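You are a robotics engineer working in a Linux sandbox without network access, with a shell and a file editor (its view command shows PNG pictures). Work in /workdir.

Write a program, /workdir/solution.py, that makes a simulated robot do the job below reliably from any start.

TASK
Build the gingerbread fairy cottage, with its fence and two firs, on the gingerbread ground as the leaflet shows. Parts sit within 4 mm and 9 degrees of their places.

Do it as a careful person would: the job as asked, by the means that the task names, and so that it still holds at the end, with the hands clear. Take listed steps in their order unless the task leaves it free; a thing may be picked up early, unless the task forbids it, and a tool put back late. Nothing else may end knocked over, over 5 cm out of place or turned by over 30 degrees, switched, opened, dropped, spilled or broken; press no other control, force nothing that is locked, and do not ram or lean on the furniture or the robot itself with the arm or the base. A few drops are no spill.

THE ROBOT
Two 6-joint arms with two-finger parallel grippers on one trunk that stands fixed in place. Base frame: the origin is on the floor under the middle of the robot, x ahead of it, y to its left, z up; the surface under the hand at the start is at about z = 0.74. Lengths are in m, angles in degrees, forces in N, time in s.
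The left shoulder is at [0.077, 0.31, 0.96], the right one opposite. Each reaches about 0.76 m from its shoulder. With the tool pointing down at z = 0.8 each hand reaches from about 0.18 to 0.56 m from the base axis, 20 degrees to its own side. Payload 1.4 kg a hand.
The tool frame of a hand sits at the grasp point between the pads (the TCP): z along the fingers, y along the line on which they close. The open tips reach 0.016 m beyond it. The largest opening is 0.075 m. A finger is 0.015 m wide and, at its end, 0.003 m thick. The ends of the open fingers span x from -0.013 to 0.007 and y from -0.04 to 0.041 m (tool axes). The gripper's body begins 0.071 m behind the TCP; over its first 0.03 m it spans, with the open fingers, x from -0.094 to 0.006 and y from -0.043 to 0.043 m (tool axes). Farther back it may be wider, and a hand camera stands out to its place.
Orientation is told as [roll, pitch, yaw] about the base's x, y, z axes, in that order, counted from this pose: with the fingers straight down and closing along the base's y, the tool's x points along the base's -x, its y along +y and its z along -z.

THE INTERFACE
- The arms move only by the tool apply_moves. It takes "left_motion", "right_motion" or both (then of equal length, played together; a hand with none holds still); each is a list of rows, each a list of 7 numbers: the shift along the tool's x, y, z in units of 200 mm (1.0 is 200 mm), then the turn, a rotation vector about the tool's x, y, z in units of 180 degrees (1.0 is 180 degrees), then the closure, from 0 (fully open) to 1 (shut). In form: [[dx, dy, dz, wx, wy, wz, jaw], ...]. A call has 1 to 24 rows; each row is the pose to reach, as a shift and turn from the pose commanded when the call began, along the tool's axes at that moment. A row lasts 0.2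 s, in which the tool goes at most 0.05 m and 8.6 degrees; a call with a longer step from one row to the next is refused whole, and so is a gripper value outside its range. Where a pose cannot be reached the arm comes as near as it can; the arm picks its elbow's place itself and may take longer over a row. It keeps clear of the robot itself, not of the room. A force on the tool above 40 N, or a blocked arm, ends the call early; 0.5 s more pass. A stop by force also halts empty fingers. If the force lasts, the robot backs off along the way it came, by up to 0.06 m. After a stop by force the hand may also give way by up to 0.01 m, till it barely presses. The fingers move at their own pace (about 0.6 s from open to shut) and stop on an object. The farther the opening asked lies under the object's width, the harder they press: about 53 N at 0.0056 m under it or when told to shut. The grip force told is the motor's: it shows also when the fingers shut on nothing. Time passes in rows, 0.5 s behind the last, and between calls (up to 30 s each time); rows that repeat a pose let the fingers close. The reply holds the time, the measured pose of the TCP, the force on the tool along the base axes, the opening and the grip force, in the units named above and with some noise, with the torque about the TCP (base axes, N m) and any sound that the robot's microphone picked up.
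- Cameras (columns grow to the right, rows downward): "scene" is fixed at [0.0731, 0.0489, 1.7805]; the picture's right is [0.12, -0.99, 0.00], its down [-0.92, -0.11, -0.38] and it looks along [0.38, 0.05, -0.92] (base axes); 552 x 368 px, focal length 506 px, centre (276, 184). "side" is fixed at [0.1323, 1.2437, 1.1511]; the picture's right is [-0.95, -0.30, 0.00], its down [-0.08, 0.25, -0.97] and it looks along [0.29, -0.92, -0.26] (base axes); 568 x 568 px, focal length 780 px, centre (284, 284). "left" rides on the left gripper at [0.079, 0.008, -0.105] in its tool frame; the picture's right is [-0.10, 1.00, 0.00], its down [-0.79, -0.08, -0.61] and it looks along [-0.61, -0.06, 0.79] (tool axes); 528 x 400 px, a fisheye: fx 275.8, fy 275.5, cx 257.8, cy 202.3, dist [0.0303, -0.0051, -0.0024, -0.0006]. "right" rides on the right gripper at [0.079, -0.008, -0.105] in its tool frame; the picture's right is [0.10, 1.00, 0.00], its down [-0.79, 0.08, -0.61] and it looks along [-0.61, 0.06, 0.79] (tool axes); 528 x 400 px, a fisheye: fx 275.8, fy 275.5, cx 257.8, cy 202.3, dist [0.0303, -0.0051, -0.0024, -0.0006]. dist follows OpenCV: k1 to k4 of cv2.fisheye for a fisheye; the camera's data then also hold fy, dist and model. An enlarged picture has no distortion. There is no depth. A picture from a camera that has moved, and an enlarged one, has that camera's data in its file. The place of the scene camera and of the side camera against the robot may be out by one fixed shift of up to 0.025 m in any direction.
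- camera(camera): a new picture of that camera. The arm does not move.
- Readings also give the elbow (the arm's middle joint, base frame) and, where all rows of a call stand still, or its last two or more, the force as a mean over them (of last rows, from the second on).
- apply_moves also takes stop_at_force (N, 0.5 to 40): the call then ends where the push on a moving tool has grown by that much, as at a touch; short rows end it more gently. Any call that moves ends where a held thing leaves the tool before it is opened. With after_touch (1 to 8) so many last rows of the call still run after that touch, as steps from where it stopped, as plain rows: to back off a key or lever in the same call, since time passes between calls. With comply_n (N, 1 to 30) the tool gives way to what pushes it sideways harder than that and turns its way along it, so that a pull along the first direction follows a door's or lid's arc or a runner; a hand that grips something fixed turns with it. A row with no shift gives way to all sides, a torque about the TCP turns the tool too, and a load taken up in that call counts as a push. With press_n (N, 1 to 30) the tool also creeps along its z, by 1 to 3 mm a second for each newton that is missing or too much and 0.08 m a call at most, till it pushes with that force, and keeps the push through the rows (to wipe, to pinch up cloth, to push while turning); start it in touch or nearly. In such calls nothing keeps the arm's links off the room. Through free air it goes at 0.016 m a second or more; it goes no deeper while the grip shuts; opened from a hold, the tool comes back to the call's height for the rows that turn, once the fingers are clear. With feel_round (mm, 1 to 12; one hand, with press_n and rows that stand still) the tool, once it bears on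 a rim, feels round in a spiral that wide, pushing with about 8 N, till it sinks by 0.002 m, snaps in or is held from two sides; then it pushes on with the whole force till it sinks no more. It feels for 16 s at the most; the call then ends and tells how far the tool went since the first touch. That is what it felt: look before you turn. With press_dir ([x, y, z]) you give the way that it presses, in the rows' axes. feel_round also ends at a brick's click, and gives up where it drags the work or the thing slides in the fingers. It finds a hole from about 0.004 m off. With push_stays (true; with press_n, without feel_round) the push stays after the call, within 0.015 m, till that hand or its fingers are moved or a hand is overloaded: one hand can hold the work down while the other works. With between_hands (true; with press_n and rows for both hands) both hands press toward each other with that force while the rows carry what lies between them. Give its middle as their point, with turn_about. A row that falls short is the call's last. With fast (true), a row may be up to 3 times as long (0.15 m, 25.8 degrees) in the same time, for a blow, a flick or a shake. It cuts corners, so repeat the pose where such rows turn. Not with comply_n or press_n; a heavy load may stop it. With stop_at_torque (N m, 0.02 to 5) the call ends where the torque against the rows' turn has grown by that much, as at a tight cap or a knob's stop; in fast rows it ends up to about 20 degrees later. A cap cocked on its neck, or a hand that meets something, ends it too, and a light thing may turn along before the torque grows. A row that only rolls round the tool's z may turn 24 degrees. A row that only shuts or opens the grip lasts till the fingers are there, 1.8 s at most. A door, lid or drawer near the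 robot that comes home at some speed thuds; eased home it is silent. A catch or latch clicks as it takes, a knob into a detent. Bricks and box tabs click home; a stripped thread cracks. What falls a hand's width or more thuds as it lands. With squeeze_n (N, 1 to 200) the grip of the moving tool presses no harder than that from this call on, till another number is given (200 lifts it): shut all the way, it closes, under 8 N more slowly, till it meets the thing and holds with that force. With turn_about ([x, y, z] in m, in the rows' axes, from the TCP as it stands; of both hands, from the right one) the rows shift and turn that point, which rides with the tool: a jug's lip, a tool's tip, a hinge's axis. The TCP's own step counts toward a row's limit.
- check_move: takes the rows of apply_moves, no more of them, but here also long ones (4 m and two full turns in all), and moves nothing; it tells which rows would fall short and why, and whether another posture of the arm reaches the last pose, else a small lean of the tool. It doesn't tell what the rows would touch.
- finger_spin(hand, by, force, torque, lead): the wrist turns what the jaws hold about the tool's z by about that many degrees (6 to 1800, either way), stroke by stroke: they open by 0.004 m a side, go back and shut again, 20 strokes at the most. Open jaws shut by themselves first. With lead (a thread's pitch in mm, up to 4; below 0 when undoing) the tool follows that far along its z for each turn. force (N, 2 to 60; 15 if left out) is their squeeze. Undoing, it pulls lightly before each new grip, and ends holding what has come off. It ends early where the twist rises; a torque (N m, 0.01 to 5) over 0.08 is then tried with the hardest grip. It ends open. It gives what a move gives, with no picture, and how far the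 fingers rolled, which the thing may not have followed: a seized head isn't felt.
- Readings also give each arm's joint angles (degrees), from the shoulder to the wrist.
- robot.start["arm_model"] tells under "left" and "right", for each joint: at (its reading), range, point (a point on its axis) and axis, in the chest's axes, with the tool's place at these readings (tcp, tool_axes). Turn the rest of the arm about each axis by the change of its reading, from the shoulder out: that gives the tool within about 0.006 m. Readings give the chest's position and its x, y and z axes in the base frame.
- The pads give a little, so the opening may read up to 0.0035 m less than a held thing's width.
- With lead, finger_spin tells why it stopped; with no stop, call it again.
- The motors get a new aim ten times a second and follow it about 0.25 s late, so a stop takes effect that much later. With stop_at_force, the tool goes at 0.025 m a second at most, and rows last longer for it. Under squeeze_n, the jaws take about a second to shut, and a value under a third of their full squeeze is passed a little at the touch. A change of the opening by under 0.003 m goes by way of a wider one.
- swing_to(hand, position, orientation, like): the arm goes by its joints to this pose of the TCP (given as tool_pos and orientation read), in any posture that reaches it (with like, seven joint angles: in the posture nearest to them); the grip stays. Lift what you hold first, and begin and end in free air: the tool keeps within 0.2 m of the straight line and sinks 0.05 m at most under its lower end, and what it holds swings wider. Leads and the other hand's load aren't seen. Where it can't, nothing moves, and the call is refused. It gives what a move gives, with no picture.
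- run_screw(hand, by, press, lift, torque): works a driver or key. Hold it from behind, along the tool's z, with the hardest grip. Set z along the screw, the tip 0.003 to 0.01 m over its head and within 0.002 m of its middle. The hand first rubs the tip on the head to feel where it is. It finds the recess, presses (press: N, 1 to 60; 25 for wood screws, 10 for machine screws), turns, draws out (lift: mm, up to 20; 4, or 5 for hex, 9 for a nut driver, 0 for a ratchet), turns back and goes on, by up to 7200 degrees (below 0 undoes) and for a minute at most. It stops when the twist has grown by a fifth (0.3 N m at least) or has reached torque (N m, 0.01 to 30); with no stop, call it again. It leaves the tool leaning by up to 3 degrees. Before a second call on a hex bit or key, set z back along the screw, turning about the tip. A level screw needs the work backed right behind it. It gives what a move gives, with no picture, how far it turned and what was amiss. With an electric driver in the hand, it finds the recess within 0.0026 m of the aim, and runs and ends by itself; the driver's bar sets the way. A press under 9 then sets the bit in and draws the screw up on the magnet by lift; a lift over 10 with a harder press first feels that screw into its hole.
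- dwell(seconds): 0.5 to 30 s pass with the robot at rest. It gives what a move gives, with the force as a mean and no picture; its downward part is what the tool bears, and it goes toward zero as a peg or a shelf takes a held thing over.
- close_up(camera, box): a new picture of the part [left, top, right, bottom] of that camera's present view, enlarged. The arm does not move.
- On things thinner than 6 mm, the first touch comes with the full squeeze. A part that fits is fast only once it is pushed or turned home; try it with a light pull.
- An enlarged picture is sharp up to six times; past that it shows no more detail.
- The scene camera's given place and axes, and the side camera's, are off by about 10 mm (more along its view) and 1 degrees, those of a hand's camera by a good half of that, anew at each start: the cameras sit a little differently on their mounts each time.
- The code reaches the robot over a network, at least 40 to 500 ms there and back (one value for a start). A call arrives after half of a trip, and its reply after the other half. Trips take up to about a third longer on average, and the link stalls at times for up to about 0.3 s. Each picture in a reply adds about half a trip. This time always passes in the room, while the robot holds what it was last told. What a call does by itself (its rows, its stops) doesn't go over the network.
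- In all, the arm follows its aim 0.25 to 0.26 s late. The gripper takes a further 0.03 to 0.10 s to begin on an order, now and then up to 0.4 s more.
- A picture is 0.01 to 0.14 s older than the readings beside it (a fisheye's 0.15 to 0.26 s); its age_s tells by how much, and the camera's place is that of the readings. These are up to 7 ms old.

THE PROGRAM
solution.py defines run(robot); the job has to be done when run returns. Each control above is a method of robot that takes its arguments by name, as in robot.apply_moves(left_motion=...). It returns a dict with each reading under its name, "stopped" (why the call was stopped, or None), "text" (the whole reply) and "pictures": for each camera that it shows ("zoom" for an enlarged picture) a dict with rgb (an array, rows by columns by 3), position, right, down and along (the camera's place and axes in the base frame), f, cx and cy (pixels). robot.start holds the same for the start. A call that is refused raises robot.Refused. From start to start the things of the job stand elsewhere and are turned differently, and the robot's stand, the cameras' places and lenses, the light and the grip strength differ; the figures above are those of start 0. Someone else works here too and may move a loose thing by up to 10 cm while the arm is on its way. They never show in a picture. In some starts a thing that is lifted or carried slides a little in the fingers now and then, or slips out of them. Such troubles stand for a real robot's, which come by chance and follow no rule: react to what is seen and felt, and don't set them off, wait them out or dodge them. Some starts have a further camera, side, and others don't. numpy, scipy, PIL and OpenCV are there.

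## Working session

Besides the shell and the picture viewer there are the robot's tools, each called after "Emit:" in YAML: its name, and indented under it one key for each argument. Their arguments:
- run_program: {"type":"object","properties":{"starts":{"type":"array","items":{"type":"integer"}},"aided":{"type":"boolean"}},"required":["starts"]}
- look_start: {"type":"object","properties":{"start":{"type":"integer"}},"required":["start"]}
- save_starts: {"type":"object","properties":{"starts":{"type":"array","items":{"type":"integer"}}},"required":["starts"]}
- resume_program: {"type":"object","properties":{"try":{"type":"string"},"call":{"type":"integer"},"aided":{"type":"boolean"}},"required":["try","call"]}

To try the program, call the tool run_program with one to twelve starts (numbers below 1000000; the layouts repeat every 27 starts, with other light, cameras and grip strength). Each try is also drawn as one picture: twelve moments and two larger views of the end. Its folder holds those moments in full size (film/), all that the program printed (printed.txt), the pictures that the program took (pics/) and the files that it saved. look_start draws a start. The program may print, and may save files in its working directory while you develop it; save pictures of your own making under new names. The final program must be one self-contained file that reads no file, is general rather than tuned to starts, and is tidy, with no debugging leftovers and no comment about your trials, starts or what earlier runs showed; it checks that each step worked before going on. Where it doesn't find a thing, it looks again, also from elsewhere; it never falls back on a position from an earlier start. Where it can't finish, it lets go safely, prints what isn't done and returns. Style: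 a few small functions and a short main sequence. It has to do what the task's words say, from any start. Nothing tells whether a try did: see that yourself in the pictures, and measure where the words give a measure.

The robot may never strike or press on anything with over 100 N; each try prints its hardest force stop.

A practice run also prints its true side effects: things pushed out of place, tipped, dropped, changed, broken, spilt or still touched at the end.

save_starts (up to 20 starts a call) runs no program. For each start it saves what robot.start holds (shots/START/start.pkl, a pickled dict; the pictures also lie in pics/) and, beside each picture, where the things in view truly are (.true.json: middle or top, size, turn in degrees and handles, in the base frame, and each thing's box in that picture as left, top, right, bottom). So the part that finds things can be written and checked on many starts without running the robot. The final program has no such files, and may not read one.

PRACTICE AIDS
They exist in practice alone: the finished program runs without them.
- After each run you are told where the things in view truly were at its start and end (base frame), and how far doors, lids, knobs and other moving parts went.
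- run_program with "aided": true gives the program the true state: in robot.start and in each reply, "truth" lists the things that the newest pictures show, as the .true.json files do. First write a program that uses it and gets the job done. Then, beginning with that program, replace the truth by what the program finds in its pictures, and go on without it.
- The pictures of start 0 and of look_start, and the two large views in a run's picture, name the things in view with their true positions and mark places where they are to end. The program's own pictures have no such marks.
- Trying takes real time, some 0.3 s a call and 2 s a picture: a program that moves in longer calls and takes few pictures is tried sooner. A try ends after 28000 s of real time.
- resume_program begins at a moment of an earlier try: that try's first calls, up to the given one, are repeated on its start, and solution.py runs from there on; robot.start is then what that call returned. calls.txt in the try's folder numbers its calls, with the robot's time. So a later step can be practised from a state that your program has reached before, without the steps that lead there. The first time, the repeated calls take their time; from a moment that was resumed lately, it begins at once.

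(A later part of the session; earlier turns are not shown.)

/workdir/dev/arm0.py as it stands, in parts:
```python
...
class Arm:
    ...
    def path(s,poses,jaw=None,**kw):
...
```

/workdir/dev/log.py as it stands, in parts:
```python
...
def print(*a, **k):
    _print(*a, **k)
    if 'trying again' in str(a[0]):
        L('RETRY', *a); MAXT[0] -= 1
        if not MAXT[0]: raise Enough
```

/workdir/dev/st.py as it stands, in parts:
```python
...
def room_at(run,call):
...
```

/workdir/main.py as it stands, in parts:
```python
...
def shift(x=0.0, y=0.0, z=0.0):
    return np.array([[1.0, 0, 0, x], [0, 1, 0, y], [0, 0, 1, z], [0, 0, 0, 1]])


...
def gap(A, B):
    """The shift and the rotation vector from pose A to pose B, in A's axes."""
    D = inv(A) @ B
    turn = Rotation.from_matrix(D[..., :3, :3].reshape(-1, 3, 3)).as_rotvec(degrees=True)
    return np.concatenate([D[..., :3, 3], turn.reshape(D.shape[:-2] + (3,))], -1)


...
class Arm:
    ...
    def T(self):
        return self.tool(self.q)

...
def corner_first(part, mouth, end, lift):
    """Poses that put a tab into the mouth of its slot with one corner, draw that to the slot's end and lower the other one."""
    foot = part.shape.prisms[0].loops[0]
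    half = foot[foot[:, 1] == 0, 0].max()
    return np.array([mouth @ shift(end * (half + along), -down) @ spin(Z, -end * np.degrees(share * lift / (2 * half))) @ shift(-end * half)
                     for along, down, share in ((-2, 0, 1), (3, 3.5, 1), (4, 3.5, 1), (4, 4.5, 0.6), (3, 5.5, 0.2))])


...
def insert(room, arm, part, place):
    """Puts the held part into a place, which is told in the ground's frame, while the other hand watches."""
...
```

```bash
cd /workdir && cat > /tmp/t.py <<'EOF'
import sys; sys.path.insert(0,'/workdir/dev')
from st import *
import glob
room=room_at('029_start40',sorted(int(f.split('state')[-1][:-4]) for f in glob.glob('/workdir/runs/029_start40/state*.pkl'))[-1])
for part in room.parts:
    if part.place[2,3]<0:
        goal=room.ground.T@part.place
        P=corner_first(part,shift(z=12)@goal,1,5.5)
        print(part.shape.name,[gap(goal,p).round(1).tolist() for p in P[[0,-1]]])
EOF
python /tmp/t.py
```

```text
doorway gable [[-1.9, 14.7, 0.0, -0.0, -0.0, -2.7], [3.0, 7.0, 0.0, -0.0, -0.0, -0.5]]
window gable [[-1.9, 14.7, 0.0, -0.0, -0.0, -2.7], [3.0, 7.0, 0.0, -0.0, -0.0, -0.5]]
fence [[-1.9, 14.7, 0.0, 0.0, -0.0, -3.5], [3.0, 7.0, 0.0, 0.0, -0.0, -0.7]]
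door [[-1.8, 14.7, -0.0, 0.0, 0.0, -10.5], [3.0, 7.0, -0.0, -0.0, 0.0, -2.1]]
forked fir half [[-1.8, 14.7, 0.0, -0.0, -0.0, -6.6], [3.0, 7.0, 0.0, 0.0, -0.0, -1.3]]
forked fir half [[-1.8, 14.7, 0.0, -0.0, -0.0, -6.6], [3.0, 7.0, 0.0, 0.0, -0.0, -1.3]]
```

Emit:
run_program:
  starts: [27,29,30,34,35,37,33,36]
  aided: true

```text
start 27: the program ran to its end; ended at 1746 s after 714 calls; force stops 0; side effects: none; picture: runs/036_start27/film.png
truly, at the start (base frame, m): gingerbread ground middle [0.47, 0.077, 0.751], turned -9.0 degrees; doorway gable middle [0.563, 0.382, 0.811], turned -111.0 degrees; window gable middle [0.61, 0.365, 0.811], turned -111.0 degrees; cottage door middle [0.451, -0.148, 0.775], turned -95.0 degrees; cottage fence middle [0.442, -0.245, 0.771], turned -95.0 degrees; cottage wall middle [0.465, 0.419, 0.776], turned -111.0 degrees; forked fir half middle [0.5, -0.163, 0.788], turned -95.0 degrees; pointed fir half middle [0.55, -0.168, 0.792], turned -95.0 degrees; cottage wall middle [0.512, 0.402, 0.776], turned -111.0 degrees; forked fir half middle [0.49, -0.267, 0.788], turned -95.0 degrees; pointed fir half middle [0.54, -0.271, 0.792], turned -95.0 degrees; cottage roof middle [0.326, 0.446, 0.76], turned 2.0 degrees; cottage roof middle [0.331, 0.296, 0.76], turned 2.0 degrees; wafer ridge roll middle [0.301, -0.168, 0.752], turned 88.0 degrees; moss brownie middle [0.388, -0.43, 0.758], turned -90.0 degrees; marble roof board middle [0.329, 0.371, 0.744], turned -88.0 degrees
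truly, at the end (base frame, m): gingerbread ground middle [0.37, 0.036, 0.751], turned -8.0 degrees; doorway gable middle [0.314, 0.029, 0.815], turned 172.0 degrees; window gable middle [0.325, 0.109, 0.815], turned 172.0 degrees; cottage door middle [0.29, 0.006, 0.779], turned -99.0 degrees; cottage fence middle [0.36, -0.042, 0.775], turned 172.0 degrees; cottage wall middle [0.361, 0.063, 0.792], turned 82.0 degrees; forked fir half middle [0.46, -0.021, 0.792], turned -8.0 degrees; pointed fir half middle [0.461, -0.021, 0.808], turned -98.0 degrees; cottage wall middle [0.277, 0.074, 0.792], turned 82.0 degrees; forked fir half middle [0.472, 0.074, 0.792], turned -8.0 degrees; pointed fir half middle [0.472, 0.074, 0.808], turned -98.0 degrees; cottage roof middle [0.361, 0.066, 0.855], turned -8.0 degrees; cottage roof middle [0.277, 0.074, 0.855], turned -8.0 degrees; wafer ridge roll middle [0.319, 0.069, 0.887], turned -8.0 degrees; moss brownie middle [0.388, -0.43, 0.758], turned -90.0 degrees; marble roof board middle [0.329, 0.371, 0.744], turned -88.0 degrees
the ground is no longer where it was; trying again
the right arm was stopped: right hand out of reach, approached as far as the arm can; trying again
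end t=1746 calls=714 cpu=721 built=13 door[1. 0. 0.]t0 wind[0. 1. 0.]t0 door[1. 0. 0.]t0 fenc[1. 1. 0.]t0 wall[1. 0. 0.]t0 fork[-1.  1.  0.]t0 poin[0. 2. 0.]t0 wall[-1. -0.  0.]t0 fork[ 1. -0.  0.]t0 poin[1. 0. 0.]t0 roof[1. 3. 1.]t45 roof[-1. -0.  1.]t45 ridg[-0.  1.  0.]t79

start 29: the program ran to its end; ended at 3403 s after 1484 calls; force stops 0; side effects: none; picture: runs/036_start29/film.png
truly, at the start (base frame, m): gingerbread ground middle [0.537, 0.172, 0.751], turned -176.0 degrees; doorway gable middle [0.605, 0.404, 0.811], turned -95.0 degrees; window gable middle [0.655, 0.399, 0.811], turned -95.0 degrees; cottage door middle [0.486, -0.133, 0.775], turned -82.0 degrees; cottage fence middle [0.5, -0.229, 0.771], turned -82.0 degrees; cottage wall middle [0.501, 0.412, 0.776], turned -95.0 degrees; forked fir half middle [0.537, -0.136, 0.788], turned -82.0 degrees; pointed fir half middle [0.586, -0.128, 0.792], turned -82.0 degrees; cottage wall middle [0.551, 0.408, 0.776], turned -95.0 degrees; forked fir half middle [0.552, -0.239, 0.788], turned -82.0 degrees; pointed fir half middle [0.601, -0.231, 0.792], turned -82.0 degrees; cottage roof middle [0.437, 0.607, 0.76], turned -98.0 degrees; cottage roof middle [0.376, 0.447, 0.76], turned -15.0 degrees; wafer ridge roll middle [0.604, -0.014, 0.746], turned -81.0 degrees; marble roof board middle [0.388, 0.47, 0.744], turned -90.0 degrees; moss brownie middle [0.438, -0.38, 0.758], turned -90.0 degrees
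truly, at the end (base frame, m): gingerbread ground middle [0.361, 0.125, 0.751], turned -179.0 degrees; doorway gable middle [0.416, 0.141, 0.815], turned -179.0 degrees; window gable middle [0.417, 0.06, 0.815], turned -179.0 degrees; cottage door middle [0.435, 0.167, 0.779], turned 91.0 degrees; cottage fence middle [0.359, 0.206, 0.775], turned -179.0 degrees; cottage wall middle [0.457, 0.101, 0.792], turned 91.0 degrees; forked fir half middle [0.262, 0.168, 0.792], turned 1.0 degrees; pointed fir half middle [0.262, 0.168, 0.808], turned 91.0 degrees; cottage wall middle [0.373, 0.1, 0.792], turned 91.0 degrees; forked fir half middle [0.266, 0.073, 0.792], turned 1.0 degrees; pointed fir half middle [0.264, 0.073, 0.808], turned 91.0 degrees; cottage roof middle [0.374, 0.1, 0.855], turned 1.0 degrees; cottage roof middle [0.459, 0.102, 0.855], turned 1.0 degrees; wafer ridge roll middle [0.416, 0.1, 0.887], turned 1.0 degrees; toadstool brownie middle [0.558, -0.38, 0.758], turned -90.0 degrees; gable drying rack middle [0.576, 0.406, 0.749], turned -95.0 degrees
truly, parts that move: green brownie box right front ear turns from 90 (shut) to 0 (open) degrees: -0 at the start, -0 to -0 on the way, -0 at the end; green brownie box wall top turns from 90 (shut) to 0 (open) degrees: -0 at the start, -0 to -0 on the way, -0 at the end; green brownie box front wall turns from 90 (shut) to 0 (open) degrees: -0 at the start, -0 to -0 on the way, -0 at the end; green brownie box inner wall turns from 90 (shut) to 0 (open) degrees: -0 at the start, -0 to -0 on the way, -0 at the end
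something is in the way of the fingers at the ground; trying again
the left arm is at the end of its reach; trying again
the pointed fir half is not to be found; trying again
the pointed fir half is no longer where it was; trying again
the pointed fir half is not to be found; trying again
the right arm refused: it found no way there; nothing moved; trying again
the pointed fir half is not to be found; trying again
the pointed fir half is not to be found; trying again
the pointed fir half is not to be found; trying again
end t=3403 calls=1482 cpu=1023 built=12 door[-0. -0.  0.]t0 wind[0. 1. 0.]t1 door[1. 0. 0.]t0 fenc[ 1. -1.  0.]t0 wall[1. 1. 0.]t0 fork[0. 0. 0.]t0 poin[0. 1. 0.]t0 wall[2. 0. 0.]t0 fork[ 1. -2.  0.]t0 poin[ 3. -1.  0.]t3 roof[1. 0. 1.]t45 roof[-2. -0.  1.]t45 ridg[0. 1. 0.]t11

start 30: the program ran to its end; ended at 1758 s after 763 calls; force stops 0; side effects: none; picture: runs/036_start30/film.png
truly, at the start (base frame, m): gingerbread ground middle [0.47, 0.125, 0.751], turned 11.0 degrees; doorway gable middle [0.568, 0.396, 0.811], turned -90.0 degrees; window gable middle [0.618, 0.396, 0.811], turned -90.0 degrees; cottage door middle [0.451, -0.117, 0.775], turned -94.0 degrees; cottage fence middle [0.445, -0.214, 0.771], turned -94.0 degrees; cottage wall middle [0.463, 0.396, 0.776], turned -90.0 degrees; forked fir half middle [0.501, -0.13, 0.788], turned -94.0 degrees; pointed fir half middle [0.55, -0.134, 0.792], turned -94.0 degrees; cottage wall middle [0.513, 0.396, 0.776], turned -90.0 degrees; forked fir half middle [0.493, -0.234, 0.788], turned -94.0 degrees; pointed fir half middle [0.543, -0.238, 0.792], turned -94.0 degrees; cottage roof middle [0.342, 0.62, 0.76], turned -82.0 degrees; cottage roof middle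 [0.35, 0.408, 0.76], turned -1.0 degrees; wafer ridge roll middle [0.635, -0.107, 0.746], turned 12.0 degrees; moss brownie middle [0.388, -0.38, 0.758], turned -90.0 degrees; green brownie box right front ear middle [0.345, -0.591, 0.741], turned to -0.0 degrees (shut 90.0, open 0.0)
truly, at the end (base frame, m): gingerbread ground middle [0.372, 0.089, 0.751], turned 11.0 degrees; doorway gable middle [0.322, 0.063, 0.815], turned -169.0 degrees; window gable middle [0.306, 0.142, 0.815], turned -169.0 degrees; cottage door middle [0.306, 0.035, 0.779], turned -79.0 degrees; cottage fence middle [0.388, 0.011, 0.775], turned -169.0 degrees; cottage wall middle [0.354, 0.11, 0.792], turned 102.0 degrees; forked fir half middle [0.476, 0.064, 0.792], turned 11.0 degrees; pointed fir half middle [0.477, 0.065, 0.808], turned -79.0 degrees; cottage wall middle [0.273, 0.095, 0.792], turned 101.0 degrees; forked fir half middle [0.456, 0.158, 0.792], turned 12.0 degrees; pointed fir half middle [0.457, 0.159, 0.808], turned -79.0 degrees; cottage roof middle [0.355, 0.112, 0.855], turned -168.0 degrees; cottage roof middle [0.272, 0.095, 0.855], turned -168.0 degrees; wafer ridge roll middle [0.314, 0.103, 0.887], turned 12.0 degrees; marble roof board middle [0.352, 0.483, 0.744], turned -91.0 degrees; moss brownie middle [0.388, -0.38, 0.758], turned -90.0 degrees
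truly, parts that move: green brownie box right front ear turns from 90 (shut) to 0 (open) degrees: -0 at the start, -0 to -0 on the way, -0 at the end
the doorway gable does not go in; trying again
the door cannot be made out over its place; trying again
end t=1758 calls=763 cpu=461 built=13 door[ 1. -1.  0.]t0 wind[ 0. -0.  0.]t0 door[1. 1. 0.]t0 fenc[1. 0. 0.]t0 wall[ 0. -1.  0.]t0 fork[-1.  1.  0.]t0 poin[0. 2. 0.]t0 wall[ 0. -0.  0.]t0 fork[ 1. -0.  0.]t0 poin[2. 1. 0.]t0 roof[2. 1. 1.]t45 roof[-1. -0.  1.]t45 ridg[ 1. -0.  0.]t11

start 34: the program ran to its end; ended at 1264 s after 606 calls; force stops 0; side effects: hut ridge broken; picture: runs/036_start34/film.png
truly, at the start (base frame, m): gingerbread ground middle [0.495, 0.099, 0.751], turned -95.0 degrees; doorway gable middle [0.568, 0.428, 0.811], turned -88.0 degrees; window gable middle [0.617, 0.429, 0.811], turned -88.0 degrees; cottage door middle [0.458, -0.128, 0.775], turned -90.0 degrees; cottage fence middle [0.458, -0.225, 0.771], turned -90.0 degrees; cottage wall middle [0.463, 0.424, 0.776], turned -88.0 degrees; forked fir half middle [0.508, -0.138, 0.788], turned -90.0 degrees; pointed fir half middle [0.558, -0.138, 0.792], turned -90.0 degrees; cottage wall middle [0.513, 0.426, 0.776], turned -88.0 degrees; forked fir half middle [0.508, -0.242, 0.788], turned -90.0 degrees; pointed fir half middle [0.558, -0.242, 0.792], turned -90.0 degrees; cottage roof middle [0.328, 0.52, 0.76], turned 133.0 degrees; cottage roof middle [0.344, 0.354, 0.76], turned 4.0 degrees; wafer ridge roll middle [0.648, -0.346, 0.746], turned 123.0 degrees; marble roof board middle [0.338, 0.428, 0.744], turned -86.0 degrees; moss brownie middle [0.388, -0.43, 0.758], turned -90.0 degrees
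truly, at the end (base frame, m): gingerbread ground middle [0.372, 0.096, 0.751], turned -96.0 degrees; doorway gable middle [0.362, 0.152, 0.815], turned -96.0 degrees; window gable middle [0.443, 0.143, 0.815], turned -96.0 degrees; cottage door middle [0.34, 0.176, 0.779], turned -7.0 degrees; cottage fence middle [0.293, 0.104, 0.775], turned -96.0 degrees; cottage wall middle [0.398, 0.106, 0.792], turned 173.0 degrees; forked fir half middle [0.414, -0.003, 0.792], turned -96.0 degrees; pointed fir half middle [0.413, -0.004, 0.808], turned -6.0 degrees; cottage wall middle [0.407, 0.189, 0.792], turned 173.0 degrees; forked fir half middle [0.316, 0.004, 0.792], turned -96.0 degrees; pointed fir half middle [0.316, 0.005, 0.808], turned -6.0 degrees; cottage roof middle [0.399, 0.105, 0.855], turned -97.0 degrees; cottage roof middle [0.408, 0.19, 0.855], turned 83.0 degrees; wafer ridge roll middle [0.402, 0.147, 0.886], turned 83.0 degrees; marble roof board middle [0.338, 0.428, 0.744], turned -86.0 degrees; moss brownie middle [0.388, -0.43, 0.758], turned -90.0 degrees
the left arm was stopped: left hand out of reach, approached as far as the arm can; trying again
the fingers missed the window gable; trying again
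end t=1264 calls=606 cpu=302 built=13 door[ 0. -1.  0.]t0 wind[1. 1. 0.]t1 door[-0.  1.  0.]t0 fenc[0. 1. 0.]t0 wall[ 1. -0.  0.]t0 fork[-1.  0.  0.]t0 poin[ 0. -0.  0.]t0 wall[0. 0. 0.]t0 fork[-1. -1.  0.]t0 poin[-2. -1.  0.]t0 roof[2. 1. 1.]t45 roof[-1.  1.  1.]t45 ridg[ 1. -0. -1.]t66

start 35: the program ran to its end; ended at 1309 s after 641 calls; force stops 0; side effects: none; picture: runs/036_start35/film.png
truly, at the start (base frame, m): gingerbread ground middle [0.476, 0.065, 0.751], turned -93.0 degrees; doorway gable middle [0.515, 0.381, 0.811], turned -100.0 degrees; window gable middle [0.564, 0.373, 0.811], turned -100.0 degrees; cottage door middle [0.476, -0.213, 0.775], turned -100.0 degrees; cottage fence middle [0.46, -0.308, 0.771], turned -100.0 degrees; cottage wall middle [0.412, 0.399, 0.776], turned -100.0 degrees; forked fir half middle [0.524, -0.231, 0.788], turned -100.0 degrees; pointed fir half middle [0.573, -0.239, 0.792], turned -100.0 degrees; cottage wall middle [0.461, 0.391, 0.776], turned -100.0 degrees; forked fir half middle [0.506, -0.333, 0.788], turned -100.0 degrees; pointed fir half middle [0.555, -0.342, 0.792], turned -100.0 degrees; cottage roof middle [0.284, 0.369, 0.76], turned -155.0 degrees; cottage roof middle [0.255, 0.217, 0.76], turned -176.0 degrees; wafer ridge roll middle [0.289, -0.143, 0.761], turned -78.0 degrees; moss brownie middle [0.338, -0.48, 0.758], turned -90.0 degrees; marble roof board middle [0.284, 0.331, 0.744], turned -91.0 degrees
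truly, at the end (base frame, m): gingerbread ground middle [0.418, 0.044, 0.751], turned -96.0 degrees; doorway gable middle [0.408, 0.101, 0.815], turned -96.0 degrees; window gable middle [0.489, 0.092, 0.815], turned 84.0 degrees; cottage door middle [0.384, 0.124, 0.779], turned -6.0 degrees; cottage fence middle [0.339, 0.054, 0.775], turned -96.0 degrees; cottage wall middle [0.444, 0.054, 0.792], turned 174.0 degrees; forked fir half middle [0.362, -0.047, 0.792], turned -96.0 degrees; pointed fir half middle [0.361, -0.047, 0.808], turned -6.0 degrees; cottage wall middle [0.453, 0.137, 0.792], turned 174.0 degrees; forked fir half middle [0.459, -0.055, 0.792], turned -96.0 degrees; pointed fir half middle [0.458, -0.054, 0.808], turned -6.0 degrees; cottage roof middle [0.454, 0.139, 0.855], turned 84.0 degrees; cottage roof middle [0.445, 0.055, 0.855], turned 84.0 degrees; wafer ridge roll middle [0.45, 0.097, 0.887], turned -96.0 degrees; moss brownie middle [0.338, -0.48, 0.758], turned -90.0 degrees; marble roof board middle [0.28, 0.331, 0.744], turned -93.0 degrees
the doorway gable slipped out of the left hand; trying again
the fingers missed the doorway gable; trying again
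the window gable slipped out of the left hand; trying again
end t=1309 calls=641 cpu=292 built=13 door[-1. -1.  0.]t1 wind[-0.  1.  0.]t0 door[-0. -1.  0.]t0 fenc[-2.  0.  0.]t0 wall[ 1. -0.  0.]t0 fork[-2. -1.  0.]t0 poin[-2. -2.  0.]t0 wall[0. 0. 0.]t0 fork[-1. -1.  0.]t0 poin[-2. -1.  0.]t0 roof[-2.  1.  1.]t45 roof[0. 1. 1.]t45 ridg[-1.  1.  0.]t34

start 37: the program ran to its end; ended at 1316 s after 679 calls; force stops 0; side effects: none; picture: runs/036_start37/film.png
truly, at the start (base frame, m): gingerbread ground middle [0.518, 0.013, 0.751], turned -88.0 degrees; doorway gable middle [0.555, 0.296, 0.811], turned -93.0 degrees; window gable middle [0.605, 0.293, 0.811], turned -93.0 degrees; cottage door middle [0.44, -0.235, 0.775], turned -89.0 degrees; cottage fence middle [0.441, -0.332, 0.771], turned -89.0 degrees; cottage wall middle [0.451, 0.301, 0.776], turned -93.0 degrees; forked fir half middle [0.49, -0.244, 0.788], turned -89.0 degrees; pointed fir half middle [0.54, -0.243, 0.792], turned -89.0 degrees; cottage wall middle [0.501, 0.298, 0.776], turned -93.0 degrees; forked fir half middle [0.491, -0.348, 0.788], turned -89.0 degrees; pointed fir half middle [0.541, -0.347, 0.792], turned -89.0 degrees; cottage roof middle [0.35, 0.423, 0.76], turned -5.0 degrees; cottage roof middle [0.337, 0.273, 0.76], turned -5.0 degrees; wafer ridge roll middle [0.627, -0.235, 0.746], turned -33.0 degrees; moss brownie middle [0.388, -0.53, 0.758], turned -90.0 degrees; marble roof board middle [0.344, 0.348, 0.744], turned -95.0 degrees
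truly, at the end (base frame, m): gingerbread ground middle [0.44, -0.003, 0.751], turned -88.0 degrees; doorway gable middle [0.423, 0.051, 0.815], turned -88.0 degrees; window gable middle [0.503, 0.054, 0.815], turned -88.0 degrees; cottage door middle [0.396, 0.072, 0.779], turned -178.0 degrees; cottage fence middle [0.36, -0.005, 0.775], turned 92.0 degrees; cottage wall middle [0.464, 0.012, 0.792], turned -178.0 degrees; forked fir half middle [0.495, -0.096, 0.792], turned -88.0 degrees; pointed fir half middle [0.495, -0.095, 0.808], turned 2.0 degrees; cottage wall middle [0.461, 0.094, 0.792], turned -178.0 degrees; forked fir half middle [0.398, -0.102, 0.792], turned -88.0 degrees; pointed fir half middle [0.398, -0.102, 0.808], turned 1.0 degrees; cottage roof middle [0.462, 0.095, 0.855], turned -88.0 degrees; cottage roof middle [0.466, 0.01, 0.855], turned -88.0 degrees; wafer ridge roll middle [0.463, 0.053, 0.887], turned -88.0 degrees; moss brownie middle [0.388, -0.53, 0.758], turned -90.0 degrees; marble roof board middle [0.344, 0.348, 0.744], turned -95.0 degrees
truly, parts that move: green brownie box right front ear turns from 90 (shut) to 0 (open) degrees: -0 at the start, -0 to -0 on the way, -0 at the end
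the door does not go in; trying again
the door does not go in; trying again
end t=1316 calls=679 cpu=315 built=13 door[ 0. -0.  0.]t0 wind[ 0. -0.  0.]t0 door[-0. -0.  0.]t0 fenc[-1. -0.  0.]t0 wall[-0. -0.  0.]t0 fork[-0. -0.  0.]t0 poin[-1.  0.  0.]t0 wall[-0. -1.  0.]t0 fork[-1. -0.  0.]t0 poin[-1.  0.  0.]t0 roof[-1.  0.  1.]t45 roof[2. 1. 1.]t45 ridg[-0. -0.  0.]t11

start 33: the program ran to its end; ended at 1879 s after 857 calls; force stops 0; side effects: none; picture: runs/036_start33/film.png
truly, at the start (base frame, m): gingerbread ground middle [0.402, 0.057, 0.751], turned -165.0 degrees; doorway gable middle [0.501, 0.368, 0.811], turned -77.0 degrees; window gable middle [0.55, 0.38, 0.811], turned -77.0 degrees; cottage door middle [0.429, -0.195, 0.775], turned -74.0 degrees; cottage fence middle [0.456, -0.288, 0.771], turned -74.0 degrees; cottage wall middle [0.4, 0.344, 0.776], turned -77.0 degrees; forked fir half middle [0.479, -0.19, 0.788], turned -74.0 degrees; pointed fir half middle [0.527, -0.176, 0.792], turned -74.0 degrees; cottage wall middle [0.448, 0.356, 0.776], turned -77.0 degrees; forked fir half middle [0.509, -0.29, 0.788], turned -74.0 degrees; pointed fir half middle [0.557, -0.276, 0.792], turned -74.0 degrees; cottage roof middle [0.266, 0.437, 0.76], turned 2.0 degrees; cottage roof middle [0.27, 0.287, 0.76], turned 2.0 degrees; wafer ridge roll middle [0.364, -0.176, 0.747], turned -172.0 degrees; marble roof board middle [0.268, 0.362, 0.744], turned -88.0 degrees; moss brownie middle [0.338, -0.48, 0.758], turned -90.0 degrees
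truly, at the end (base frame, m): gingerbread ground middle [0.355, 0.076, 0.751], turned -162.0 degrees; doorway gable middle [0.402, 0.107, 0.815], turned -162.0 degrees; window gable middle [0.427, 0.031, 0.815], turned -162.0 degrees; cottage door middle [0.415, 0.138, 0.779], turned -72.0 degrees; cottage fence middle [0.33, 0.151, 0.775], turned 18.0 degrees; cottage wall middle [0.453, 0.083, 0.792], turned -72.0 degrees; forked fir half middle [0.248, 0.088, 0.792], turned 18.0 degrees; pointed fir half middle [0.346, -0.067, 0.741], turned 78.0 degrees; cottage wall middle [0.374, 0.056, 0.792], turned -72.0 degrees; forked fir half middle [0.28, -0.004, 0.792], turned 18.0 degrees; pointed fir half middle [0.557, -0.276, 0.792], turned -74.0 degrees; cottage roof middle [0.454, 0.083, 0.855], turned -162.0 degrees; cottage roof middle [0.374, 0.056, 0.855], turned 18.0 degrees; wafer ridge roll middle [0.414, 0.071, 0.887], turned -162.0 degrees; marble wafer board middle [0.298, -0.23, 0.748], turned -90.0 degrees; fir drying rack middle [0.495, -0.24, 0.749], turned -74.0 degrees
truly, parts that move: green brownie box inner wall turns from 90 (shut) to 0 (open) degrees: -0 at the start, -0 to -0 on the way, -0 at the end
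the pointed fir half cannot be made out over its place; trying again
the pointed fir half cannot be made out over its place; trying again
the pointed fir half cannot be made out over its place; trying again
the pointed fir half could not be put in; trying again
the pointed fir half is not to be found; trying again
something is in the way of the fingers at the pointed fir half; trying again
something is in the way of the fingers at the pointed fir half; trying again
something is in the way of the fingers at the pointed fir half; trying again
something is in the way of the fingers at the pointed fir half; trying again
end t=1879 calls=857 cpu=804 built=11 door[1. 0. 0.]t0 wind[0. 0. 0.]t1 door[-0.  1.  0.]t0 fenc[1. 1. 0.]t0 wall[ 1. -1.  0.]t0 fork[0. 1. 0.]t0 wall[ 2. -0.  0.]t0 fork[1. 1. 0.]t0 roof[-0. -1.  1.]t45 roof[ 2. -0.  1.]t45 ridg[ 0. -2.  0.]t125

start 36: the program ran to its end; ended at 2201 s after 1017 calls; force stops 0; side effects: none; picture: runs/036_start36/film.png
truly, at the start (base frame, m): gingerbread ground middle [0.359, -0.022, 0.751], turned 11.0 degrees; doorway gable middle [0.487, 0.331, 0.811], turned -87.0 degrees; window gable middle [0.536, 0.333, 0.811], turned -87.0 degrees; cottage door middle [0.34, -0.245, 0.775], turned -98.0 degrees; cottage fence middle [0.327, -0.342, 0.771], turned -98.0 degrees; cottage wall middle [0.382, 0.326, 0.776], turned -87.0 degrees; forked fir half middle [0.389, -0.262, 0.788], turned -98.0 degrees; pointed fir half middle [0.438, -0.269, 0.792], turned -98.0 degrees; cottage wall middle [0.432, 0.328, 0.776], turned -87.0 degrees; forked fir half middle [0.375, -0.365, 0.788], turned -98.0 degrees; pointed fir half middle [0.424, -0.372, 0.792], turned -98.0 degrees; cottage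 roof middle [0.227, 0.378, 0.76], turned -111.0 degrees; cottage roof middle [0.232, 0.226, 0.76], turned 39.0 degrees; wafer ridge roll middle [0.529, -0.337, 0.746], turned -19.0 degrees; marble roof board middle [0.241, 0.284, 0.744], turned -89.0 degrees; gable drying rack middle [0.457, 0.329, 0.749], turned -87.0 degrees
truly, at the end (base frame, m): gingerbread ground middle [0.354, -0.019, 0.751], turned 10.0 degrees; doorway gable middle [0.303, -0.044, 0.815], turned -170.0 degrees; window gable middle [0.288, 0.036, 0.815], turned -170.0 degrees; cottage door middle [0.288, -0.073, 0.779], turned 100.0 degrees; cottage fence middle [0.367, -0.098, 0.775], turned 10.0 degrees; cottage wall middle [0.335, 0.003, 0.792], turned 100.0 degrees; forked fir half middle [0.458, -0.046, 0.792], turned 10.0 degrees; pointed fir half middle [0.458, -0.045, 0.808], turned -80.0 degrees; cottage wall middle [0.253, -0.011, 0.792], turned 100.0 degrees; forked fir half middle [0.439, 0.049, 0.792], turned 10.0 degrees; pointed fir half middle [0.44, 0.05, 0.808], turned 100.0 degrees; cottage roof middle [0.337, 0.003, 0.855], turned 10.0 degrees; cottage roof middle [0.254, -0.012, 0.855], turned 10.0 degrees; wafer ridge roll middle [0.296, -0.005, 0.887], turned 10.0 degrees; fir drying rack middle [0.381, -0.314, 0.749], turned -98.0 degrees; marble wafer board middle [0.248, -0.28, 0.748], turned -90.0 degrees
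the left arm was stopped: left hand out of reach, approached as far as the arm can; trying again
the wall slipped out of the left hand; trying again
the right arm was stopped: stopped in row 1 (left hand): the held thing left the tool; the commanded pose is now the measured one; trying again
the door cannot be made out over its place; trying again
the pointed fir half does not go in; trying again
the right arm was stopped: right hand out of reach, approached as far as the arm can; trying again
the pointed fir half slipped out of the left hand; trying again
the pointed fir half is not to be found; trying again
the pointed fir half is not to be found; trying again
end t=2201 calls=1017 cpu=599 built=13 door[ 0. -1.  0.]t0 wind[-0.  1.  0.]t0 door[ 2. -1.  0.]t0 fenc[-1. -0.  0.]t0 wall[-1. -0.  0.]t0 fork[-0.  0.  0.]t0 poin[-0.  2.  0.]t0 wall[-2.  0.  0.]t0 fork[1. 0. 0.]t0 poin[2. 2. 0.]t0 roof[ 1. -0.  1.]t45 roof[-1. -1.  1.]t45 ridg[ 0. -1.  0.]t10
```

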